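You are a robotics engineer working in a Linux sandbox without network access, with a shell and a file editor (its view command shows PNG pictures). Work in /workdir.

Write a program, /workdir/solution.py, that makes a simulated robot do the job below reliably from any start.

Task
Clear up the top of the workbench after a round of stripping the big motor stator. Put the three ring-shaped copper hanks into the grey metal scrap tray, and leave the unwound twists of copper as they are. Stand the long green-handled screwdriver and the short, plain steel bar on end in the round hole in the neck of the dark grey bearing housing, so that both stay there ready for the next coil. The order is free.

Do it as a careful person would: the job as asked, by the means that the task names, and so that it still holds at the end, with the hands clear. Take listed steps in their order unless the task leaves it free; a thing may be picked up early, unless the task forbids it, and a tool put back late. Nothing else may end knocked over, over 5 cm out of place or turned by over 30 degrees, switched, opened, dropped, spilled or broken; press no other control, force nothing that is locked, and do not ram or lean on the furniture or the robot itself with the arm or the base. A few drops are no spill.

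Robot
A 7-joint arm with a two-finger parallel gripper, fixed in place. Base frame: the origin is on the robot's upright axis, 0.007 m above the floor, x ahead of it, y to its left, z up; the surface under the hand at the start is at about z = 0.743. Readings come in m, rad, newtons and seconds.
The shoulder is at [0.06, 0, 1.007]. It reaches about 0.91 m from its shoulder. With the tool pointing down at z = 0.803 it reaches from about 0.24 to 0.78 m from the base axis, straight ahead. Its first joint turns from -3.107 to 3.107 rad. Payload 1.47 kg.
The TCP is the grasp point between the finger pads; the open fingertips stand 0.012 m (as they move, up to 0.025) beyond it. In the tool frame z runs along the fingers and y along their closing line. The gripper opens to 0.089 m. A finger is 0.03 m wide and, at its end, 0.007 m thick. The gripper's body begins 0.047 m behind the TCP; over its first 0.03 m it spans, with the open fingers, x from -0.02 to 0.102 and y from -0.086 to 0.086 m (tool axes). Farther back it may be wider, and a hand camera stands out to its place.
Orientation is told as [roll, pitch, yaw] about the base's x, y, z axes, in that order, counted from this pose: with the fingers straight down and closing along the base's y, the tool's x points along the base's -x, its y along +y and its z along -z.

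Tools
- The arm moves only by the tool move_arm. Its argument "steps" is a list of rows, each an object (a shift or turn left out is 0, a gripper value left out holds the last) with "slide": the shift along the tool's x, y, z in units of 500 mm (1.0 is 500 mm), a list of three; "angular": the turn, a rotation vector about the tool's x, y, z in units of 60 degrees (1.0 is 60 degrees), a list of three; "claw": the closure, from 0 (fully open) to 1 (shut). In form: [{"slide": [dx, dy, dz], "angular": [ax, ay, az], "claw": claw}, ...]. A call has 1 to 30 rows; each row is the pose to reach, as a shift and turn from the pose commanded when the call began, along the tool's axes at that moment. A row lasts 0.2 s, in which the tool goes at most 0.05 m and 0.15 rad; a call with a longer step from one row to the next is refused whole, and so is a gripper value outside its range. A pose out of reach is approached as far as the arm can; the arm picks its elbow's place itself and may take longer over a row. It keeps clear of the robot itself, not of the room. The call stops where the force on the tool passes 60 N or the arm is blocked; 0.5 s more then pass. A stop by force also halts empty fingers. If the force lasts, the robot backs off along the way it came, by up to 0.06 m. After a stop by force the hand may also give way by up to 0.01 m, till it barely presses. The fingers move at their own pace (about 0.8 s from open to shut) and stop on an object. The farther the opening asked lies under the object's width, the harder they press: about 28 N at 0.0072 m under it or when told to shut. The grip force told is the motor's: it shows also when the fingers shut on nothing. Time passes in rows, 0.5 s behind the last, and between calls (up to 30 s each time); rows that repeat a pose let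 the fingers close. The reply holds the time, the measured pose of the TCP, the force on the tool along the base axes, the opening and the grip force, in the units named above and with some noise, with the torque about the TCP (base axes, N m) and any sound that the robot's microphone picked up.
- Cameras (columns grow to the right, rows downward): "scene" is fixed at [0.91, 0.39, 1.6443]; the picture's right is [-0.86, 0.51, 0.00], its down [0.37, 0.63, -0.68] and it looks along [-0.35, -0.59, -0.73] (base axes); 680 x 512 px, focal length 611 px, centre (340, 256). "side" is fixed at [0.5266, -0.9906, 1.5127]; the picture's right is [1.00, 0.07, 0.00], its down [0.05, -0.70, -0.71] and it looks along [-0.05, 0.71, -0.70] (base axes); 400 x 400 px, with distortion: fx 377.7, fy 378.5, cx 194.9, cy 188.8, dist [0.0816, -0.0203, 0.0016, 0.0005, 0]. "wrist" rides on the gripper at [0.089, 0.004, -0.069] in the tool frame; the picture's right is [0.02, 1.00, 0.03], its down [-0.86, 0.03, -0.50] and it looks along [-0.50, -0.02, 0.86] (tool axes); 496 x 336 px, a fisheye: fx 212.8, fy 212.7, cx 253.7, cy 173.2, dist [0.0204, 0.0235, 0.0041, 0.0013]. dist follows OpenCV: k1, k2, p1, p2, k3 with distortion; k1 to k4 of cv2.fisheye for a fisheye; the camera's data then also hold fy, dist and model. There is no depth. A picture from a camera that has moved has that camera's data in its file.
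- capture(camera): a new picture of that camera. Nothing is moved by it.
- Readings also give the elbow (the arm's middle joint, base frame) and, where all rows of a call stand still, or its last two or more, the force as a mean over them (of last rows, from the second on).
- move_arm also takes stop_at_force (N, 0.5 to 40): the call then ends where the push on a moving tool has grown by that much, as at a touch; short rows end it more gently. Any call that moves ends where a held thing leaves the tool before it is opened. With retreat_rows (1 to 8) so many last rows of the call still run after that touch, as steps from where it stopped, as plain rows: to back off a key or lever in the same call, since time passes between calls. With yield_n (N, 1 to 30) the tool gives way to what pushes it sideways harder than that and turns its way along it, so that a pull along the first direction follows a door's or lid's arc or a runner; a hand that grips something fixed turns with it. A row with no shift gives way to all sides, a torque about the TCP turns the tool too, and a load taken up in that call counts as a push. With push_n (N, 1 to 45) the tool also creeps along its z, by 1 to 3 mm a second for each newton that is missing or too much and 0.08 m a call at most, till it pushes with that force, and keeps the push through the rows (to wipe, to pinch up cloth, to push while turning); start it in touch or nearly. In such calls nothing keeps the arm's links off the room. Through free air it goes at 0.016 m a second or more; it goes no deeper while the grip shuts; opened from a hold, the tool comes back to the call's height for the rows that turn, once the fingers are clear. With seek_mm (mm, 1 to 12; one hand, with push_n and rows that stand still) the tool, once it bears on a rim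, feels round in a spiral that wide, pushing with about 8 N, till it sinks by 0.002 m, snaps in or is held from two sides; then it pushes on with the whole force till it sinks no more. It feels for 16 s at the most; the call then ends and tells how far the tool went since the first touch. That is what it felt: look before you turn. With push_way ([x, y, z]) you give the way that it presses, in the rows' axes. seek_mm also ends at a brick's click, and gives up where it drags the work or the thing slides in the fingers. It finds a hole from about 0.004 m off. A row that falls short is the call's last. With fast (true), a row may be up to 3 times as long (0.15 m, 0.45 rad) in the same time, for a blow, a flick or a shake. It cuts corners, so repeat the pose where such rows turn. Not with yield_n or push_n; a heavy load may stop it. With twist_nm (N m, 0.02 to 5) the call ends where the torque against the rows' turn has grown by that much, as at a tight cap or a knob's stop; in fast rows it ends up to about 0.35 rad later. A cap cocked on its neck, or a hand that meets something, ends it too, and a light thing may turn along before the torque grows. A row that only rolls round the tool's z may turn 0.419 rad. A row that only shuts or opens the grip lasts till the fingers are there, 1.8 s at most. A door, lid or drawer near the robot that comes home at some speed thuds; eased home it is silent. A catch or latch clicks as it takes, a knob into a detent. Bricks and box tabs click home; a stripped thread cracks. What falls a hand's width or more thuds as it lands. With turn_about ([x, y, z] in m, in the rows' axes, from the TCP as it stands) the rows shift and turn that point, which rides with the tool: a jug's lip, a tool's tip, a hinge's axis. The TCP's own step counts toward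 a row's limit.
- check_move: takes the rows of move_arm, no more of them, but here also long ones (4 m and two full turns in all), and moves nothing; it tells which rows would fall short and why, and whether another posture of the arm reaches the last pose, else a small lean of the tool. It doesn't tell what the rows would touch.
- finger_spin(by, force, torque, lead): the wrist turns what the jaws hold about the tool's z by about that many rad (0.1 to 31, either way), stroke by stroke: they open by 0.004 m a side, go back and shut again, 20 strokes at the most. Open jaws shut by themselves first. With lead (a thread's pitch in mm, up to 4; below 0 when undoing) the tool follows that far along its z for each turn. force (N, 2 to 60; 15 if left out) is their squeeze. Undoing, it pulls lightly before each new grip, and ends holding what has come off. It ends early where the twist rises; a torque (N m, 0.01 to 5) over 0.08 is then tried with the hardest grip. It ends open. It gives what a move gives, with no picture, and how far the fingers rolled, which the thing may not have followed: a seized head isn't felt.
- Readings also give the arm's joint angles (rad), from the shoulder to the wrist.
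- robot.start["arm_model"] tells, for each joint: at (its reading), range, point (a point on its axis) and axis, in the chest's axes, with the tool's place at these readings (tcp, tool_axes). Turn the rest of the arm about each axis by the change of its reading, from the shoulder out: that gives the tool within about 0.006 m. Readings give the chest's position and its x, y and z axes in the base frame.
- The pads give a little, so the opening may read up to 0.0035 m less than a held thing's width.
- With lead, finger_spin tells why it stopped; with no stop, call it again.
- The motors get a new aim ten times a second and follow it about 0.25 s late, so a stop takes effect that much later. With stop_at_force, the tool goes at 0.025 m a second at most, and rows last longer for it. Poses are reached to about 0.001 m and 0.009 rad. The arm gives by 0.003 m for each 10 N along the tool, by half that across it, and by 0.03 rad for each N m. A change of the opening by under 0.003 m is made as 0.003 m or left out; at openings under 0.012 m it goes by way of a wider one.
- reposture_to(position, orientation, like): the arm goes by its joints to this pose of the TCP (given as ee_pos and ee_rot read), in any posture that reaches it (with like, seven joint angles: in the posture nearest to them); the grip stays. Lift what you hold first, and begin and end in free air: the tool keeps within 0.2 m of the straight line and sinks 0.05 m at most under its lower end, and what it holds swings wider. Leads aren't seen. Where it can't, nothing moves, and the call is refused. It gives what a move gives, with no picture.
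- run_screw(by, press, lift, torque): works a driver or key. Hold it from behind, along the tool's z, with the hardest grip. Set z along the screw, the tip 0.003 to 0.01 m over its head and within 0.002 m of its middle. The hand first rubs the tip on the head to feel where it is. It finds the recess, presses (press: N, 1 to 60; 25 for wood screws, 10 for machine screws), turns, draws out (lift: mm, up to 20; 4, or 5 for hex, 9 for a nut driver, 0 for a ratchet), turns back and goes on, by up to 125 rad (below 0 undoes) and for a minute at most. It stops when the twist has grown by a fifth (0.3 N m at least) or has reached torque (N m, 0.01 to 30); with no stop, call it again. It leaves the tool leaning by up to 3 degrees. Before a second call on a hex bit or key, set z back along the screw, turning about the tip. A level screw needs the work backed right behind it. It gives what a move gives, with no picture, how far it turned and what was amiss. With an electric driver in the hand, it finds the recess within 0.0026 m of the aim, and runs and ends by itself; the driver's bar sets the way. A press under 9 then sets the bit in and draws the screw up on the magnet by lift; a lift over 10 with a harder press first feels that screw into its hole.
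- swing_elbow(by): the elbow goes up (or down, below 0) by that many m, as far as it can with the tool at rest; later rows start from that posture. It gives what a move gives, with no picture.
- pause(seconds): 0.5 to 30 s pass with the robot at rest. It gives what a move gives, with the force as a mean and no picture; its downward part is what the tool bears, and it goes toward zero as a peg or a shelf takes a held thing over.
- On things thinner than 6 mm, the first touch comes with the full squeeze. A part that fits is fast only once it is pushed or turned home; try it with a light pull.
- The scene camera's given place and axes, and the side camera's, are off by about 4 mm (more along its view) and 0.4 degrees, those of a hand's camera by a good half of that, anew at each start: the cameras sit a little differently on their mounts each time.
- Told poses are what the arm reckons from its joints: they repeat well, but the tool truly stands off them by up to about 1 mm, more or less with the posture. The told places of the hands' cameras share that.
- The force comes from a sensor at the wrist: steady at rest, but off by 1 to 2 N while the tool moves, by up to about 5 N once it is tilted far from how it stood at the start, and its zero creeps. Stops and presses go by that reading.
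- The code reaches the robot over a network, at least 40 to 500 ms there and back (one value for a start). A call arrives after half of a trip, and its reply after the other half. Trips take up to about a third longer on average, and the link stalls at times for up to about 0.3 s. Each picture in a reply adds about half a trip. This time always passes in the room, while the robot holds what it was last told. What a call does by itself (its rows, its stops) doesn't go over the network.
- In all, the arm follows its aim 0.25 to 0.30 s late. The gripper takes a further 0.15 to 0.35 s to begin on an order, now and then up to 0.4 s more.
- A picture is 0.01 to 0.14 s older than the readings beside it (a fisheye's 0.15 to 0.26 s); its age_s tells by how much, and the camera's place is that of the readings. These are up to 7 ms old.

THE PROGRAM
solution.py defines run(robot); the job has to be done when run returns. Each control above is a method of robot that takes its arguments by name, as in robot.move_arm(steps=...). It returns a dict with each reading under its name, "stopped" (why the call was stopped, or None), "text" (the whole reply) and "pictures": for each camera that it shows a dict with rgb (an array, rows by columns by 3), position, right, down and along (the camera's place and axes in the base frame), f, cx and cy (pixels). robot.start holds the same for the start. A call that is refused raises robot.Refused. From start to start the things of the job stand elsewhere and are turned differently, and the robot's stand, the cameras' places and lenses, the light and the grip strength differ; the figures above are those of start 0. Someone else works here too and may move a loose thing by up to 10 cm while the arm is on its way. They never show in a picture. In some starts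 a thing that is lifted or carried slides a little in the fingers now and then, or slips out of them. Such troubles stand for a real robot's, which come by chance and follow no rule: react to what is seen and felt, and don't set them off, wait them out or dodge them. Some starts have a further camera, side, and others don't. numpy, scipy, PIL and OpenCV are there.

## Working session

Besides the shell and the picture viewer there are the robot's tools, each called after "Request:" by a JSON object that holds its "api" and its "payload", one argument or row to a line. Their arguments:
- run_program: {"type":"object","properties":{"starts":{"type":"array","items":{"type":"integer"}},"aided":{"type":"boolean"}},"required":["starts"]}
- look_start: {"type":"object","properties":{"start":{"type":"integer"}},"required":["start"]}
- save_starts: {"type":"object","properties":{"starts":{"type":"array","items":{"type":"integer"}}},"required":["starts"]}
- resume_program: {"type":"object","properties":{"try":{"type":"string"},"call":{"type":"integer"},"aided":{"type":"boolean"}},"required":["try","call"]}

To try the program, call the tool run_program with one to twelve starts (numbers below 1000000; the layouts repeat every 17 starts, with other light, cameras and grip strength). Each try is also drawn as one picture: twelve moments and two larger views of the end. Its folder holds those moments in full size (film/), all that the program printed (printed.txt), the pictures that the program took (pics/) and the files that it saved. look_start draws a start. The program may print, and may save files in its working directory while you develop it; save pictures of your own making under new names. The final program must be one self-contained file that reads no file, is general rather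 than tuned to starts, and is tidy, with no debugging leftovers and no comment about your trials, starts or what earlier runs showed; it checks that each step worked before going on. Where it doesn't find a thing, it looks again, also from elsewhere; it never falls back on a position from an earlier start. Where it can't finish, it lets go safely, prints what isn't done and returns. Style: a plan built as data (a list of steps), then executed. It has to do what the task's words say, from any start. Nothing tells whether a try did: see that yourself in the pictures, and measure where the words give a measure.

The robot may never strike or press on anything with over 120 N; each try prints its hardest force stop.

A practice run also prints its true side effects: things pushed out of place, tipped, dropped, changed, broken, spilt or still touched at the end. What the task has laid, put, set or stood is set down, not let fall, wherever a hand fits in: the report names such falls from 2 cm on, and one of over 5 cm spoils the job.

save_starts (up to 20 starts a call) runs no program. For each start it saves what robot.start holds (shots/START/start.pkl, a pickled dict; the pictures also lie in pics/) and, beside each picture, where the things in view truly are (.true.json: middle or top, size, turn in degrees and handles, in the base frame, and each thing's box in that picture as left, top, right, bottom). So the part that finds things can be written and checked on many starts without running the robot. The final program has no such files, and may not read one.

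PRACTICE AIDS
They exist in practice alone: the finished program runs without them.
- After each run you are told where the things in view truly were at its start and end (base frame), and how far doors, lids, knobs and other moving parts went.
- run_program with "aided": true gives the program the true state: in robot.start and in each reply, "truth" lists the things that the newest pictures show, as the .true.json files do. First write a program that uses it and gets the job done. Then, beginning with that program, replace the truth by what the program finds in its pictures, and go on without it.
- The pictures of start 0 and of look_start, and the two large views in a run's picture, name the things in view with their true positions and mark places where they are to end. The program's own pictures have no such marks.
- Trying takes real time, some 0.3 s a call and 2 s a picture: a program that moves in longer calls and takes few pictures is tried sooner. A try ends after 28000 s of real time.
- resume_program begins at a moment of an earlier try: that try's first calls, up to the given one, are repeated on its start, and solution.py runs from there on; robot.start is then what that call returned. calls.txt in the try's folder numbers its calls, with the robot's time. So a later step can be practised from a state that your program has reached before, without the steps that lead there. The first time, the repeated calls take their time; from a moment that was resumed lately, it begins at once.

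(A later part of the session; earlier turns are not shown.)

```bash
cd /workdir/dev; cat build.sh; wc -l m*.py; cat m8_plan.py m8b_probe.py
```

```text
cd /workdir/dev
cat m0_head.py m1_kin.py m2_body.py m3_arm.py m4_cam.py m5_shapes.py m6_find.py m7_world.py m8_plan.py m8b_probe.py m9_job.py m9z_run.py "$@" > ../solution.py
python -m pyflakes ../solution.py 2>/dev/null; python -m py_compile ../solution.py
   42 m0_head.py
   50 m1_kin.py
   37 m2_body.py
  115 m3_arm.py
   52 m4_cam.py
  189 m5_shapes.py
  158 m6_find.py
   81 m7_world.py
  271 m8_plan.py
   83 m8b_probe.py
  394 m9_job.py
   68 m9z_run.py
 1540 total

# ---------------------------------------------------------------- choosing poses and routes

NOTHING = np.zeros((0, 4))
HOVER = 0.06
ENTRY_HEIGHT = RIM_HEIGHT + 0.025
LEAN = 0.22
SLANT = 0.2
DUCK = 0.012
RETREAT = 0.09


def over(value, limit):
    return np.maximum(value - limit, 0)


@dataclass
class Grasps:
    """Tool poses in a thing's own frame, with a cost each."""
    pos: np.ndarray
    rot: np.ndarray
    cost: np.ndarray

    def __getitem__(self, index):
        return Grasps(self.pos[index], self.rot[index], self.cost[index])

    def tool(self, pos, rot):
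        """The tool poses when the thing is at the given poses."""
        return pos + (rot @ self.pos[..., None])[..., 0], rot @ self.rot


def pinches(sites, tilts, leans, opening):
    """Grasps from above at sites (x, y, direction of the wall or rod, cost), with the fingertips just off the bench.

    Tilts turn the tool about its closing line and leans about the wall or rod; both are (angle, cost).
    """
    tip = fingertip(opening)
    corners = np.array(list(product((-0.015, 0.015), (-opening / 2 - 0.007, opening / 2 + 0.007), (tip,))))
    either_way = [sorted({(sign * angle, cost) for angle, cost in turns for sign in (1, -1)}) for turns in (tilts, leans)]
    x, y, way, cost, flip, tilt, tilt_cost, lean, lean_cost = np.array(
        [np.hstack(choice) for choice in product(sites, (0, np.pi), *either_way)]).T
    rot = Rotation.from_euler("ZXY", np.column_stack([way + flip, lean, tilt])).as_matrix() @ TOOL_AT_ZERO
    pos = np.column_stack([x, y, 0 * x]) - rot[:, :, 2] * (tip - 0.007)
    pos[:, 2] = 0.001 - (rot[:, 2] @ corners.T).min(1)
    return Grasps(pos, rot, cost + tilt_cost + lean_cost)


def grasps_on(thing):
    """A hank's weight has the least leverage at the middle of a long side, and upright fingers reach the deepest."""
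    if thing.shape is HANK:
        points, normals = oval(*HANK_AXES * thing.size, 0, 12)
        sites = np.column_stack([points[:, :2], bearing(normals) + np.pi / 2, 5 * (np.abs(normals[:, 0]) > 0.1)])
        tilts, leans = [(0, 0), (0.1, 0.2), (0.2, 0.7), (0.35, 7), (0.6, 10)], [(0, 0), (0.1, 2)]
    elif thing.shape is DRIVER:
        sites = [(COLLAR_X + 0.035 + x, 0, 0, 60 * x) for x in (0, 0.01, 0.025, 0.04, 0.07)]
        tilts, leans = [(0, 0), (0.12, 0.3), (0.24, 1.5), (0.4, 4)], [(0, 0), (0.1, 0.3), (0.2, 0.9), (0.3, 2.5)]
    else:
        sites = [(x, 0, 0, 300 * x * x) for x in np.linspace(-0.06, 0.06, 9)]
        tilts, leans = [(0, 0), (0.12, 0.1), (0.24, 0.5), (0.36, 1.5), (0.5, 3)], [(0, 0), (0.08, 1)]
    return pinches(sites, tilts, leans, HANDLING[thing.shape].opening)


class Planner:
    def __init__(self, arm, world):
        self.arm, self.world, self.kinematics = arm, world, arm.kinematics

    def body(self, postures, width, load=NOTHING):
        """Spheres round the arm, the hand and its load."""
        pos, rot, points, axes = self.kinematics.forward(postures)
        return np.concatenate([link_spheres(points, axes), placed(np.vstack([hand_spheres(width), load]), pos, rot)], 1)

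    def strain(self, q):
        """The cost of postures near a joint's end, a stretched or folded elbow or a straight wrist."""
        margin = np.minimum(q - self.kinematics.low, self.kinematics.high - q)
        return (6 * (over(0.5, margin) ** 2).sum(1) + 6 * over(0.8, q[:, 3]) ** 2 + 6 * over(q[:, 3], 2.5) ** 2
                + 12 * over(0.7, q[:, 5]) ** 2 + 12 * over(-0.3, q[:, 1]) ** 2)

    def rate(self, stations, width, load=NOTHING, but=None):
        """Cost and first posture of many manoeuvres, each passing one pose of every station (positions, rotations)."""
        postures, strain, gap, trespass = [], 0, np.inf, 0
        for pos, rot in stations:
            q, reached = self.kinematics.solve(pos, rot, postures[-1] if postures else None)
            postures.append(q)
            spheres = self.body(q, width, load)
            heights = self.world.heights(spheres)
            bulk = heights[:, spheres[0, :, 3] > 0.016].min(1)
            gap = np.minimum(gap, np.minimum(self.world.gap(spheres, but), bulk - 0.015))
            possible = reached & (q[:, 3] > 0.6) & (q[:, 5] > 0.2) & (heights.min(1) > -0.007)
            strain = np.maximum(strain, np.where(possible, self.strain(q), np.inf))
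            trespass = np.maximum(trespass, self.world.trespass(spheres))
        crowding = np.where(gap < -0.006, np.inf, 40 * over(0.025, gap) + 400 * over(0.006, gap))
        return strain + crowding + 15 * over(trespass, 0.01) + 40 * over(trespass, 0.06), postures[0]

    def effort(self, start, end):
        return 0.25 * np.linalg.norm(end - start, axis=-1)

    def cheapest(self, costs, rate):
        """Index and posture of the best choice; rate prices a batch of indices on top of their own costs."""
        order, best = np.argsort(costs)[:4000], (np.inf, None, None)
        for batch in np.array_split(order, len(order) // 400 + 1):
            if not len(batch) or costs[batch[0]] > best[0] - 0.8:
                break
            extra, postures = rate(batch)
            pick = (costs[batch] + extra).argmin()
            best = min(best, (costs[batch[pick]] + extra[pick], batch[pick], postures[pick]), key=lambda b: b[0])
        if best[1] is None:
            raise NoWay("no free pose is in reach")
        return best[1:]

    def route(self, goal, load):
        """Postures that take the tool to the goal, as near to a straight line as clears everything."""
        random, t = np.random.default_rng(0), np.linspace(0, 1, 37)[:, None]
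        direct = self.arm.joints + t * (goal - self.arm.joints)
        blend = 13.5 * t * (1 - t) * np.hstack([2 / 3 - t, t - 1 / 3])
        track, turns = self.kinematics.forward(direct[::12])[:2]
        thirds = np.linspace(track[0], track[-1], 4)[1:3]

        def curves(detours):
            rot = turn(4 * detours[..., 3:].reshape(-1, 3)) @ np.tile(turns[1:3], (len(detours), 1, 1))
            seeds = np.tile(direct[[12, 24]], (len(detours), 1))
            knots = self.kinematics.solve((thirds + detours[..., :3]).reshape(-1, 3), rot, seeds)[0]
            return direct + blend @ (knots - seeds).reshape(-1, 2, 7)

        def margins(postures):
            q = postures.reshape(-1, 7)
            spheres = self.body(q, self.arm.width, load)
            found = [self.world.gap(spheres) - 0.02, self.world.heights(spheres).min(1) - 0.055,
                     0.03 - self.world.trespass(spheres), 0.01 * (1 - self.strain(q))]
            return np.stack(found, -1).reshape(*postures.shape[:-1], -1)

        allowed = np.minimum(margins(direct[[0, -1]]).min(0), 0)
        detours = np.zeros((1, 2, 6))
        for spread in (0.04, 0.07, 0.04, 0.02, 0.1, 0.05, 0.02, 0.1, 0.05, 0.02, 0.01):
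            postures = curves(detours)
            lack = over(allowed, margins(postures))
            best = (30 * (lack.max(1) + 2 * lack.mean(1)).sum(1) + np.linalg.norm(detours, axis=(1, 2))).argmin()
            if lack[best].max() < 0.004:
                break
            changes = spread * random.normal(size=(50, 2, 6)) * (random.random((50, 2, 6)) < 0.4)
            changes[:5] = np.multiply.outer((0, 0.015, 0.03, 0.06, 0.1), [np.eye(6)[2]])
            changes[5] = np.pad(track[1:3] - thirds, ((0, 0), (0, 3))) - detours[best]
            detours = detours[best] + changes
        if lack[best].max() > 0.012:
            raise NoWay("no free route was found")
        return postures[best]

    def viewpoint(self, mount, target, distance, best_slant, load, used):
        """A tool pose that shows the target to the wrist camera, away from the places already used."""
        place, axes = mount
        sight = unit(axes[2] - 0.25 * axes[1])
        inward = bearing(self.world.shoulder - target)
        slant, side, back, roll = np.array(list(product(
            (0.01, 0.2, 0.4, 0.6, 0.8), (0, -1, 1), (1, 1.25, 1.6), np.arange(10) * np.pi / 5))).T
        ray = -(heading(inward + side) * np.sin(slant)[:, None] + UP * np.cos(slant)[:, None])
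        level = Rotation.align_vectors([-UP, heading(inward)], [sight, unit(np.cross(sight, axes[0]))])[0].as_matrix()
        rot = turn(unit(np.cross(-UP, ray)) * slant[:, None]) @ turn(np.outer(roll, UP)) @ level
        eye = target - ray * distance * back[:, None]
        pos = eye - rot @ place
        cost = 4 * (slant - best_slant) ** 2 + 20 * over(best_slant - 0.1, slant) + 3 * (back - 1)
        cost += 0.5 * np.abs(side) * slant + sum(25 * over(0.14, np.linalg.norm(eye - u, axis=1)) for u in used)

        def rate(i):
            extra, q = self.rate([(pos[i], rot[i])], self.arm.width, load)
            spheres = self.body(q, self.arm.width, load)
            safe = (self.world.trespass(spheres) < 0.03) & (self.world.gap(spheres) > 0.025)
            return np.where(safe, extra + self.effort(self.arm.joints, q), np.inf), q

        index, posture = self.cheapest(cost, rate)
        return pos[index], rot[index], posture

    def picks(self, thing, grasps, opening, view):
        """The grasps that can be made where the thing lies in a view, priced, and the postures above them."""
        pos, rot = grasps.tool(thing.pos, thing.rot)
        stations = [(pos + thing.up * rise, rot) for rise in (HOVER, HOVER / 2, 0)]
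        cost, postures = self.rate(stations, opening, jaw_spheres(opening), but=thing)
        hand = placed(np.vstack([hand_spheres(opening), jaw_spheres(opening)]), pos, rot)
        gap = (cKDTree(stray_copper(view, thing)).query(hand[..., :3], distance_upper_bound=0.05)[0] - hand[..., 3]).min(1)
        cost += 40 * over(0.015, gap) + 400 * over(0.004, gap)
        usable = np.isfinite(cost)
        return replace(grasps, cost=grasps.cost + cost)[usable], postures[usable]

    def transfer(self, grasps, postures, goals, opening):
        """The best pair of a grasp and a goal, and the posture in which that goal is approached."""
        g, k = np.indices((len(grasps.cost), len(goals.cost))).reshape(2, -1)
        pos, rot = grasps[g].tool(goals.pos[k], goals.rot[k])
        stretch = np.linalg.norm(pos - 0.247 * rot[:, :, 2] - self.world.shoulder, axis=1)
        hint = 60 * over(stretch, 0.7) + 2000 * over(stretch, 0.718) + 6 * over(rot[:, 2, 2], 0)

        def rate(i):
            cost, q = self.rate(goals.stations(pos[i], rot[i]), opening)
            return cost + self.effort(postures[g[i]], q), q

        index, posture = self.cheapest(grasps.cost[g] + goals.cost[k] + hint, rate)
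        return g[index], pos[index], rot[index], posture


@dataclass
class Goals:
    """Poses of a carried thing just above where it is to go, and the tool poses that follow from there."""
    pos: np.ndarray
    rot: np.ndarray
    cost: np.ndarray
    stations: Callable


def tray_goals(world, hank, still_to_come):
    """Places on the tray's floor that keep off its walls and off other hanks, and leave the near side to those to come.

    To reach farther, a hank may be set down a little aslant, its near edge first.
    """
    tray, ways = world.one(TRAY), np.arange(24) * np.pi / 12
    long, short = HANK_AXES * hank.size + HANK_WALL / 2

    def extent(angle):
        return np.hypot(long * np.cos(angle), short * np.sin(angle))

    def crowding(pos_a, yaw_a, pos_b, yaw_b):
        reach_a, reach_b = extent(ways - yaw_a[:, None]), extent(ways - yaw_b[:, None])
        gap = ((pos_a[:, None] - pos_b) @ heading(ways).T - reach_a[:, None] - reach_b).max(2)
        return 60 * over(0.014, gap) + np.minimum(600 * over(0.006, gap), 8)

    x, y, yaw = np.array(list(product(np.linspace(-1, 1, 11), np.linspace(-1, 1, 5), np.arange(6) * np.pi / 6))).T
    room = TRAY_HALF * tray.size - 0.02 - np.column_stack([extent(yaw), extent(yaw - np.pi / 2)])
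    pos, yaw = tray.pos + (np.column_stack([x, y]) * room) @ tray.rot.T[:2], yaw + tray.yaw
    outward = (pos - world.shoulder) * [1, 1, 0]
    cost = 30000 * over(np.linalg.norm(outward, axis=1), 0.76) ** 3
    for other in world.all(HANK):
        cost += crowding(pos, yaw, other.pos[None], np.array([other.yaw]))[:, 0] * (other is not hank)
    between = crowding(pos, yaw, pos, yaw)
    second = between + cost
    if still_to_come == 1:
        cost = cost + second.min(1)
    elif still_to_come > 1:
        cost = cost + [(row[:, None] + row + between).min() for row in second]
    cost -= 4 * still_to_come * (pos - tray.pos) @ unit(tray.pos - world.middle)
    place, flip, aslant = np.array(list(product(np.argsort(cost)[:200], (0, 1), (0, 1)))).T
    rot = turn(SLANT * aslant[:, None] * unit(np.cross(outward[place], UP))) @ turn(np.outer(yaw[place] + np.pi * flip, UP))
    sunk, rise = world.heights(placed(hank.body, pos[place], rot)).min(1), (TRAY_HEIGHT + 0.03) * UP
    return Goals(pos[place] - np.outer(sunk, UP) + rise, rot, cost[place] + 1.5 * aslant,
                 lambda at, rot: [(at, rot), (at - rise, rot)])


def bench_goals(thing):
    """Places on the bench at or near where a thing was taken from."""
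    x, y = np.array(list(product((0, -0.03, 0.03), repeat=2))).T
    return Goals(thing.pos + np.column_stack([x, y, HOVER + 0 * x]), np.tile(thing.rot, (len(x), 1, 1)),
                 100 * np.hypot(x, y), lambda at, rot: [(at, rot), (at - HOVER * UP, rot)])


def bore_goals(world, rod):
    """The rod on end over the bore, facing every way: the screwdriver blade down, the bar either way up.

    The screwdriver will lean away from the hand, and had better not do so into the arm's way to the bar.
    """
    bore, length = world.one(HOUSING).pos, HANDLING[rod.shape].length
    way, pitch = np.array(list(product(np.arange(24) * np.pi / 12, (1,) if rod.shape is DRIVER else (1, -1)))).T
    rot = Rotation.from_euler("ZY", np.column_stack([way, pitch * np.pi / 2])).as_matrix()
    pos = bore + (ENTRY_HEIGHT + length / 2) * UP - LYING_TIP_HEIGHT * rot[:, :, 2]
    cost = 0 * way
    for bar in world.all(BAR) if rod.shape is DRIVER else ():
        arm_line = cKDTree(np.linspace(world.shoulder, bar.pos, 30)[:, :2])
        cost += 30 * over(0.18, arm_line.query((bore - 0.1 * rot[:, :, 2])[:, :2])[0])

    def stations(at, tool):
        ahead = unit(tool[:, :, 2] * [1, 1, 0])
        down = at - (ENTRY_HEIGHT - LEDGE_HEIGHT * (rod.shape is BAR)) * UP
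        lean = turn(np.cross(UP, ahead) * LEAN * (rod.shape is DRIVER))
        rest = bore + (lean @ (down - bore)[..., None])[..., 0] - DUCK * (rod.shape is DRIVER) * UP
        return [(at, tool), (down, tool), (down - RETREAT * ahead, tool), (rest, lean @ tool)]

    return Goals(pos, rot, cost, stations)


# ---------------------------------------------------------------- feeling into the bore

WALL_TOUCH, FLOOR_TOUCH, FIRM_TOUCH = 1.1, 1.8, 3.0


class Probe:
    """Feels for a seat in the bore with the lower end of a held rod."""

    def __init__(self, arm, tip, bore):
        self.arm, self.tip_in_tool, self.bore = arm, tip, bore
        self.ahead = unit(arm.rot[:, 2] * [1, 1, 0])
        self.across = np.cross(UP, self.ahead)

    @property
    def tip(self):
        """Where the rod's end should be, from the foot of the bore's axis."""
        return self.arm.pos + self.arm.rot @ self.tip_in_tool - self.bore

    def rise_to(self, height):
        self.arm.shift((height - self.tip[2]) * UP, 0.006)

    def withdraw(self):
        self.rise_to(max(ENTRY_HEIGHT, self.tip[2] + 0.01))

    def sound(self, lowest=-0.03, force=FLOOR_TOUCH):
        """Sink until something is touched and tell at which height."""
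        self.arm.shift((lowest - self.tip[2]) * UP, 0.002, force)
        return self.tip[2]

    def sidle(self, place):
        """Go level toward a place and tell whether a wall was met; one near the bore's axis has to be met twice."""
        touched = self.arm.shift((place - self.tip) * [1, 1, 0], 0.001, WALL_TOUCH)
        if touched and np.linalg.norm(self.tip[:2]) < 0.0115:
            return self.arm.shift((place - self.tip) * [1, 1, 0], 0.001, FLOOR_TOUCH)
        return touched

    def find_walls(self):
        """Get the tip into the bore; returns two places opposite each other where it meets the wall and the floor."""
        for offset in (0, 0.02, -0.02, 0.04, -0.04):
            entry = offset * self.ahead
            self.arm.shift((entry - self.tip) * [1, 1, 0], 0.003, FLOOR_TOUCH)
            height, walls = self.sound() + 0.022, []
            for side in (self.across, -self.across):
                self.rise_to(height)
                if not self.sidle(entry + 0.025 * side):
                    break
                self.arm.shift(-0.002 * side)
                self.sound()
                walls.append(self.tip)
            else:
                return walls
            self.withdraw()
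        raise Trouble("the bore wasn't felt")

    def seat_blade(self):
        """Lower the blade through the hole in the bore's floor and lean the shaft against the rim."""
        first, last = self.find_walls()
        ledge = max(first[2], last[2])
        for offset in (0, 0.007, -0.007, 0.014, -0.014):
            self.rise_to(ledge + 0.005)
            self.sidle((first + last) / 2 + offset * self.ahead)
            if self.sound(ledge - 0.025) < ledge - 0.006:
                self.sound(ledge - 0.025, FIRM_TOUCH)
                self.arm.shift(0.001 * UP)
                self.arm.pivot(self.bore + self.tip, np.cross(UP, self.ahead) * LEAN, FLOOR_TOUCH)
                return
        raise Trouble("the blade didn't find the middle of the bore")

    def seat_bar(self, leaning):
        """Stand the bar on the bore's floor close to the wall, on the side away from what leans there."""
        side = self.across * (-1 if leaning @ self.across > 0 else 1)
        for offset in (0, -0.007, 0.007, -0.018, 0.018):
            entry = (offset - 0.004 * leaning @ self.ahead) * self.ahead + 0.007 * side
            self.arm.shift((entry - self.tip) * [1, 1, 0], 0.003, FLOOR_TOUCH)
            if self.sound(RIM_HEIGHT - 0.02) < RIM_HEIGHT - 0.015 and self.sidle(entry + 0.018 * side):
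                self.arm.shift(-0.0005 * side)
                if self.sound(force=FIRM_TOUCH) < LEDGE_HEIGHT + 0.02:
                    return
            self.withdraw()
        raise Trouble("the bar didn't reach the bore's floor")
```

```bash
cd /workdir/dev; cat m9_job.py m9z_run.py
```

```text
# ---------------------------------------------------------------- the work

SNAG = 6.0


class Job:
    def __init__(self, robot):
        self.arm = Arm(robot)
        self.world = World(self.arm.kinematics.shoulder)
        self.planner = Planner(self.arm, self.world)
        self.held, self.grasp, self.balks = None, None, 0
        self.doubted, self.fumbled, self.laid, self.in_vain = [], [], [], []
        self.searched = defaultdict(lambda: deque(maxlen=1))
        pictures = robot.start["pictures"]
        self.fixed_cameras = [camera for camera in pictures if camera != "wrist"]
        self.views = [View(picture, self.hand) for picture in pictures.values()]
        wrist = View(pictures["wrist"], NOTHING)
        self.mount = (wrist.position - self.arm.pos) @ self.arm.rot, wrist.axes @ self.arm.rot

    # ---- moving and looking

    @property
    def load(self):
        """The held thing's spheres in the tool frame."""
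        if not self.arm.gripping:
            return NOTHING
        return placed(self.held.body, -self.grasp.pos @ self.grasp.rot, self.grasp.rot.T)

    @property
    def hand(self):
        """Spheres round the hand and its load, where they are now."""
        return placed(np.vstack([hand_spheres(self.arm.width), self.load]), *self.arm.measured())

    @property
    def clearance(self):
        """How high the lowest point of the fingers and their load is over the bench."""
        return self.world.heights(self.hand).min()

    def on_bench(self, point):
        return np.array([*point[:2], self.world.top])

    def travel(self, pos, rot, posture):
        """Go to a pose. A hank may droop out of the room planned for it, so it is carried by feel."""
        force = SNAG if self.arm.gripping and self.held.shape is HANK else None
        if self.arm.glide(self.planner.route(posture, self.load), pos, rot, force):
            self.arm.shift(HOVER * UP, 0.005)
            raise Trouble("the hank met something on its way")
        if self.arm.reading["elbow"][2] < self.arm.kinematics.forward(posture[None])[2][0, 3, 2] - 0.02:
            self.arm.raise_elbow()

    def snap(self, camera="wrist"):
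        self.views = self.views[-3:] + [View(self.arm.picture(camera), self.hand)]
        return self.views[-1]

    def look(self, target, distance, used, slant=0.0):
        pos, rot, posture = self.planner.viewpoint(self.mount, target, distance, slant, self.load, used)
        used.append(pos + rot @ self.mount[0])
        self.travel(pos, rot, posture)
        return self.snap()

    def sightings(self, shape, view, middle, half, lenience=0.0):
        """Things of a shape in a view. The bar has no green handle, and the lever points toward the work."""
        found = detect(shape, view, self.on_bench(middle), half)
        if shape is BAR:
            line = np.linspace([-0.14, 0, BAR_RADIUS], [0.14, 0, BAR_RADIUS], 40)[None]
            found = [bar for bar in found if (view.sample(line @ bar.rot.T + bar.pos) @ REDDER < -0.3).sum() < 2]
        if shape is LEVER:
            backward = [lever.rot[:, 0] @ (self.world.middle - lever.pos) < 0 for lever in found]
            found = [fit(replace(lever, yaw=lever.yaw + np.pi * flip), view) for lever, flip in zip(found, backward)]
        return [thing for thing in found if thing.score > shape.needed - lenience]

    def keep_up(self, view, but):
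        """Follow the other loose things in a view that are no longer where they were."""
        for old in [thing for shape in (HOUSING, DRIVER, BAR, HANK) for thing in self.world.all(shape) if thing is not but]:
            if old.seen_in(view) < 0.9 or old.distance(view.position) > 0.35 or self.world.in_tray(old):
                continue
            others = [thing for thing in self.world.all(old.shape) if thing is not old]
            found = [thing for thing in self.sightings(old.shape, view, old.pos, 0.12)
                     if all(thing.distance(other.pos) > 0.03 for other in others)]
            if found and found[0].distance(old.pos) > 0.015:
                self.world.forget([old])
                self.world.enter(found[0])

    def searches(self):
        """Sets of views to search in: the latest ones, the fixed cameras, then the wrist's from along the bench."""
        yield list(self.views)
        yield [self.snap(camera) for camera in self.fixed_cameras]
        outward = self.world.outward
        for side in (0, -0.2, -0.4, 0.2, 0.4):
            target = self.on_bench(self.world.shoulder + turn(side / np.linalg.norm(outward) * UP) @ outward)
            with suppress(NoWay):
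                yield [self.look(target, SURVEY_DISTANCE, self.searched[side])]

    def leads(self, shape, wanted):
        """Places to look for a thing: where it has fallen, where it lies freest, then what wider and wider searches turn up."""
        yield from sorted(filter(wanted, self.world.all(shape)),
                          key=lambda thing: (thing.score > 0, -self.world.room_beside(thing), thing.distance(self.arm.pos)))
        lenience = 0.25 if shape is LEVER else 0.12
        for views in self.searches():
            found = [thing for view in views for thing in self.sightings(shape, view, self.world.middle, 0.5, lenience)
                     if wanted(thing)]
            for _ in range(2):
                if found:
                    lead = max(found, key=lambda thing: thing.score)
                    found = [thing for thing in found if thing.distance(lead.pos) > 0.1]
                    yield lead

    def confirm(self, lead, wanted, used):
        """The thing at or near a lead, from a picture aimed at it; None if there is none."""
        shape = lead.shape
        for _ in range(3):
            view = self.look(lead.pos + shape.points[:, 2].mean() * UP, VIEW_DISTANCE[shape], used)
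            found = self.sightings(shape, view, lead.pos, 0.15)
            if shape is HANK:
                found = distinct(found + propped_hanks(view, self.on_bench(lead.pos)))
                found.sort(key=lambda hank: hank.distance(lead.pos))
                self.world.forget([lead])
            thing = next(filter(wanted, found), None)
            if thing is None:
                break
            self.world.enter(thing)
            self.keep_up(view, thing)
            if thing.distance(lead.pos) < 0.05:
                return thing
            lead, used = thing, []
        return None

    def locate(self, shape, wanted=lambda thing: True):
        used = []
        for lead in self.leads(shape, wanted):
            with suppress(NoWay):
                if thing := self.confirm(lead, wanted, used):
                    return thing
        raise Missing(f"the {shape.name} wasn't found")

    # ---- the bench

    def find_hanks(self):
        """A first idea of where the work lies, from any camera; the wrist looks round if none shows it."""
        start = self.arm.joints
        for swing in (0, 0.4, -0.4, 0.8, -0.8):
            if swing:
                postures = np.linspace(self.arm.joints, start + swing * np.eye(7)[0], 12)
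                self.arm.glide(postures, *(part[0] for part in self.arm.kinematics.forward(postures[-1:])[:2]))
                self.views = [self.snap(camera) for camera in ("wrist", *self.fixed_cameras)]
            ahead = self.world.shoulder + [0.3, 0, 0]
            found = [hank for view in self.views for hank in self.sightings(HANK, view, ahead, 0.8, 0.1)]
            hanks = [hank for hank in distinct(main_cluster(found))[:HANKS] if hank.score > HANK.needed]
            if len(hanks) > 1:
                return hanks
        raise Trouble("no hanks were found")

    def survey(self):
        """Find the work and look it over from above."""
        self.world = self.planner.world = World(self.world.shoulder)
        for hank in self.find_hanks():
            self.world.enter(hank)
        self.arm.raise_elbow()
        middle = np.mean([hank.pos for hank in self.world.all(HANK)], 0)
        view = self.look(middle, SURVEY_DISTANCE, [])
        hanks = main_cluster(self.sightings(HANK, view, middle, 0.4))[:HANKS]
        if len(hanks) < 2:
            raise Trouble("the hanks weren't seen from above")
        self.world.things, self.world.middle = [], np.mean([hank.pos for hank in hanks], 0)
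        others = [thing for shape in (HOUSING, DRIVER, BAR) for thing in self.sightings(shape, view, middle, 0.35)[:1]]
        for thing in hanks + others:
            self.world.enter(thing)

    def feel_bench(self):
        """Touch the bench inside a hank to learn its height."""
        opening = 0.003
        self.arm.open_to(opening)
        hank = self.locate(HANK)
        self.world.enter(hank := replace(hank, pos=self.on_bench(hank.pos)))
        sites = [(0, 0, way, np.sin(way)) for way in np.arange(6) * np.pi / 6]
        pokes = pinches(sites, [(0, 0), (0.2, 1), (0.4, 2)], [(0, 0)], opening)
        grasps, postures = self.planner.picks(hank, pokes, opening, self.views[-1])
        index, posture = self.planner.cheapest(
            grasps.cost, lambda i: (self.planner.effort(self.arm.joints, postures[i]), postures[i]))
        self.approach(hank, grasps[index], posture)
        level = self.arm.pos[2] - HOVER - 0.001
        touched = self.arm.shift(-UP * (HOVER + 0.03), 0.002, 3)
        rise = self.arm.pos[2] - level
        self.arm.shift(UP * HOVER)
        if not touched or rise > 0.02 or self.locate(HANK).distance(hank.pos) > 0.012:
            raise Trouble("the bench wasn't felt where it should be")
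        self.world.top += rise
        self.world.things = [replace(thing, pos=self.on_bench(thing.pos)) for thing in self.world.things]
        self.world.middle = self.on_bench(self.world.middle)

    def find_lever(self):
        """The press stands beside the work, not behind it; its lever juts out over the bench and has to be kept clear of."""
        middle, shoulder = self.world.middle, self.world.shoulder
        farthest = np.linalg.norm(self.world.outward) + 0.15
        self.locate(LEVER, lambda lever: lever.distance(middle) > 0.2 and lever.distance(shoulder) < farthest)

    def find_stator(self):
        """The stator lies close behind the work and faces it; its rim has to be kept clear of."""
        behind = self.world.middle + 0.25 * unit(self.world.outward)
        view = self.look(behind + MOUTH_HEIGHT * UP, 0.5, self.searched[STATOR], 0.8)
        stator = stator_in(view, behind, self.world.outward)
        if stator.score < STATOR.needed:
            raise Missing(f"the {STATOR.name} wasn't found")
        self.world.enter(stator)

    # ---- taking and letting go

    def approach(self, thing, grasp, posture):
        """Hover over a grasp and make sure that the thing is still there, unless a second look has just found it there."""
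        pos, rot = grasp.tool(thing.pos, thing.rot)
        self.travel(pos + HOVER * thing.up, rot, posture)
        view = self.snap()
        along, across = unit(rot.T[:2] * [1, 1, 0])
        again = max((fit(replace(thing, pos=thing.pos + step * along), view) for step in (0, 0.035, -0.035)),
                    key=lambda other: other.score - 2 * other.distance(thing.pos))
        shift, seen = again.pos - thing.pos, thing.seen_in(view)
        moved = again.score < 0.35 * seen or abs(shift @ across) > 0.012 or abs(shift @ along) > 0.016
        if moved and seen > 0.25 and all(thing.distance(place) > 0.01 for place in self.doubted):
            self.doubted.append(thing.pos)
            raise Trouble(f"the {thing.shape.name} isn't where it was")

    def take(self, thing, goals):
        """Pick a thing up by a grasp that also suits one of the goals."""
        handling = HANDLING[thing.shape]
        grasps, postures = self.planner.picks(thing, grasps_on(thing), handling.opening, self.views[-1])
        for place in self.fumbled:
            grasps.cost += np.linalg.norm(grasps.tool(thing.pos, thing.rot)[0] - place, axis=1) < 0.025
        index = self.planner.transfer(grasps, postures, goals, handling.opening)[0]
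        self.arm.open_to(handling.opening)
        self.approach(thing, grasps[index], postures[index])
        place = self.arm.pos - HOVER * thing.up
        rise = self.arm.lower(HOVER, 0.006 if thing.shape is HANK else 0.015, 3, thing.up)
        self.arm.shift(0.0012 * UP)
        if rise < handling.widths[1]:
            self.arm.open_to(0)
        if not (rise < handling.widths[1] and handling.widths[0] < self.arm.width < handling.widths[1]):
            self.fumbled.append(place)
            self.arm.open_to(handling.opening)
            self.arm.shift(place + HOVER * thing.up - self.arm.pos)
            raise Trouble(f"the fingers didn't close on the {thing.shape.name}")
        self.held, self.arm.least_width = thing, 0.7 * handling.widths[0]
        self.grasp = replace(grasps[index], pos=grasps.pos[index] + max(rise, 0) * UP)
        self.world.forget([thing])
        self.arm.shift(HOVER * UP, 0.008)

    def carry(self, goals):
        opening = HANDLING[self.held.shape].opening
        self.travel(*self.planner.transfer(self.grasp[None], self.arm.joints[None], goals, opening)[1:])

    def held_place(self):
        rot = self.arm.rot @ self.grasp.rot.T
        return Thing(self.held.shape, self.on_bench(self.arm.pos - rot @ self.grasp.pos), bearing(rot[:, 0]), self.held.size)

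    def let_go(self, rise):
        """Note where the held thing lies now, open and rise."""
        self.world.things.append(self.held_place())
        opening, self.held = HANDLING[self.held.shape].opening, None
        self.arm.open_to(opening)
        self.arm.shift(rise * UP, 0.01)

    def put_back(self):
        """Lay the held thing down where it came from, or else right below the hand."""
        with suppress(NoWay):
            self.carry(bench_goals(self.held))
        self.arm.lower(self.clearance, 0.03, 4)
        self.let_go(HOVER)

    def recover(self, patience=1):
        """Take a thing that has slipped out to lie under the hand, and put back one that keeps failing to go in."""
        self.balks = self.balks + 1 if self.arm.gripping else 0
        if self.balks > patience:
            self.balks = 0
            self.put_back()
        elif self.held and not self.arm.gripping:
            self.let_go(0.03)

    # ---- hanks

    def stowed(self, hank):
        """Whether a hank lies where one was laid in the tray; one that merely fell in is to be laid anew."""
        return any(np.linalg.norm(hank.pos - laid.pos) < 0.025 for laid in self.laid)

    def unstowed(self, hank):
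        near = hank.distance(self.world.middle) < 0.4 or hank.distance(self.world.one(TRAY).pos) < 0.2
        return near and not self.stowed(hank)

    def look_at_tray(self):
        """Find the tray again; a view that hides part of its rim doesn't overrule a slightly different earlier one."""
        known, tray = self.world.all(TRAY), self.locate(TRAY)
        for old in known:
            if old.seen_in(self.views[-1]) < 0.92 and old.distance(tray.pos) < 0.025:
                self.world.enter(old)

    def next_hank(self):
        """A hank to be taken; one that doesn't lie flat is measured from more sides."""
        hank = self.locate(HANK, self.unstowed)
        if hank.pos[2] > self.world.top:
            views, used = self.views[-1:], [self.views[-1].position]
            for _ in range(2):
                with suppress(NoWay):
                    views.append(self.look(hank.pos, VIEW_DISTANCE[HANK], used, 0.5))
            self.world.forget([hank])
            hank = hank_in_space(hank, views)
            self.world.things.append(hank)
        return hank

    def stow_hank(self, count):
        if self.arm.gripping:
            self.look_at_tray()
        else:
            hank = self.next_hank()
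            self.take(hank, tray_goals(self.world, hank, HANKS - count))
        self.carry(tray_goals(self.world, self.held, HANKS - count))
        tray, above = self.world.one(TRAY), self.arm.pos[2]
        lying = [hank for hank in self.world.all(HANK) if hank.distance(self.held_place().pos) < 0.18]
        met_wall = False
        for nudges in range(4):
            rise = self.arm.lower(self.clearance - TRAY_FLOOR, 0, 4)
            on_wall, middle = rise > HANK_HEIGHT + 0.01, self.held_place().pos
            if not on_wall and (rise < 0.01 or not lying or met_wall or nudges > 1):
                self.laid.append(self.held_place())
                return self.let_go(above - self.arm.pos[2])
            met_wall = met_wall or on_wall
            way = tray.pos - middle if on_wall else middle - min(lying, key=lambda hank: hank.distance(middle)).pos
            self.arm.shift((above - self.arm.pos[2]) * UP, 0.01)
            self.arm.shift(0.012 * unit(way))
        raise Trouble("the hank didn't go down into the tray")

    def hanks_stowed(self, count):
        """Look whether so many hanks lie in the tray where they were laid, in sight or under another."""
        self.look_at_tray()
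        view = self.views[-1]
        seen = [hank for hank in (fit(hank, view) for hank in self.laid) if hank.score > 0.42]
        seen = distinct([*seen, *filter(self.world.in_tray, self.sightings(HANK, view, self.world.one(TRAY).pos, 0.2))])
        explained = [min(self.laid, key=lambda old: old.distance(hank.pos), default=None) for hank in seen]
        covered = [old for old in self.laid if old not in explained and any(old.distance(hank.pos) < 0.07 for hank in seen)]
        self.world.forget([hank for hank in self.world.all(HANK) if self.stowed(hank) or self.world.in_tray(hank)])
        self.world.things += seen + covered
        self.laid = list(filter(self.stowed, seen)) + covered
        return len(self.laid) >= count

    # ---- rods

    def stand_rod(self, shape):
        self.locate(HOUSING)
        if not self.arm.gripping:
            rod = self.locate(shape)
            self.world.standing.pop(shape, None)
            self.take(rod, bore_goals(self.world, rod))
        bore = self.world.one(HOUSING).pos
        self.carry(bore_goals(self.world, self.held))
        ends = np.outer((0.5, -0.5), [HANDLING[shape].length, 0, 0]) + LYING_TIP_HEIGHT * UP
        probe = Probe(self.arm, min((ends - self.grasp.pos) @ self.grasp.rot, key=lambda end: self.arm.rot[2] @ end), bore)
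        try:
            if shape is DRIVER:
                probe.seat_blade()
            else:
                probe.seat_bar(self.world.lean_of(DRIVER))
        except Trouble:
            probe.withdraw()
            raise
        self.held = None
        self.arm.open_to(0.02)
        if shape is DRIVER:
            self.arm.shift(-DUCK * UP, 0.002)  # so that the handle can't rest on the fingers
        self.arm.open_to(0.045)
        ways = bearing(probe.ahead) + np.linspace(-1, 1, 40) * (1 if shape is DRIVER else np.pi)
        self.world.standing[shape] = rod_spheres(shape, *resting_poses(shape, bore, ways))
        self.arm.shift(-RETREAT * probe.ahead, 0.006)

    def rod_stands(self, shape):
        """Look whether the rod rises out of the bore, and note how it leans.

        The bar shows only from the side, and not from where the screwdriver is in line with it.
        A rod that wasn't felt into its seat has to show more clearly.
        """
        bore, standing = self.world.one(HOUSING).pos, self.world.standing
        in_line = [bore + 0.36 * UP + way * self.world.lean_of(DRIVER) for way in (0.18, -0.18) if shape is BAR]
        for slant in (0.7, 0.7, 0.7) if shape is BAR else (0, 0.4, 0.7):
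            with suppress(NoWay):
                view = self.look(bore + 0.15 * UP, 0.28, in_line + self.in_vain, slant)
                if shape is BAR and DRIVER in standing:
                    score, spheres = standing_rod(DRIVER, view, bore)
                    view.hide(spheres if score > 0.6 else standing[DRIVER])
                score, spheres = standing_rod(shape, view, bore)
                if score > (0.6 if shape in standing else 0.8):
                    standing[shape], self.in_vain = spheres, []
                    return True
                self.in_vain.append(view.position)
        return False

    def clear_hand(self):
        self.travel(*self.planner.viewpoint(self.mount, self.world.middle, SURVEY_DISTANCE, 0, self.load, []))


# ---------------------------------------------------------------- the plan

@dataclass(frozen=True)
class Step:
    """What is to be brought about and how. The act raises Trouble where it goes wrong; the check looks at its result."""
    aim: str
    act: Callable
    args: tuple = ()
    check: Callable = None
    attempts: int = 6
    check_first: bool = False


def hank_step(count):
    return Step(f"{count} of {HANKS} hanks in the tray", Job.stow_hank, (count,), Job.hanks_stowed)


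def rod_step(shape):
    return Step(f"the {shape.name} standing in the housing", Job.stand_rod, (shape,), Job.rod_stands)


GOALS = [hank_step(HANKS), rod_step(DRIVER), rod_step(BAR)]
PLAN = [
    Step("the work found", Job.survey, attempts=3),
    Step("the bench felt", Job.feel_bench),
    Step(f"the {LEVER.name} found", Job.find_lever, attempts=2),
    Step(f"the {STATOR.name} found", Job.find_stator, attempts=2),
    *[Step(f"the {shape.name} found", Job.locate, (shape,), attempts=2) for shape in (HOUSING, DRIVER, BAR, TRAY)],
    Step(f"the {TRAY.name} measured from above", Job.locate, (TRAY,), attempts=2),
    *[hank_step(count) for count in range(1, HANKS)],
    *GOALS,
    *[replace(goal, check_first=True) for goal in GOALS],
    Step("the hand clear", Job.clear_hand, attempts=2),
]


def attempt(job, step):
    """Act and check. A thing that lies nowhere may be in its place already, which the check will tell."""
    job.recover()
    with suppress(Missing if step.check else ()):
        step.act(job, *step.args)
    return step.check is None or step.check(job, *step.args)


def execute(job, step, errors):
    """Try a step until its result is seen; if it never is, lay down what the hand holds."""
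    for count in range(step.attempts):
        try:
            if step.check(job, *step.args) if step.check_first and not count else attempt(job, step):
                return True
            print(f"{step.aim}: not seen")
        except errors as trouble:
            print(f"{step.aim}: {trouble}")
    with suppress(*errors):
        job.recover(patience=0)
    return False


def run(robot):
    job, reached = Job(robot), {}
    for step in PLAN:
        reached[step.aim] = execute(job, step, (Trouble, robot.Refused))
        if job.world.middle is None:
            break
    missing = [step.aim for step in (*GOALS, PLAN[-1]) if not reached.get(step.aim)]
    print("Not done: " + "; ".join(missing) if missing else "All done.")
```

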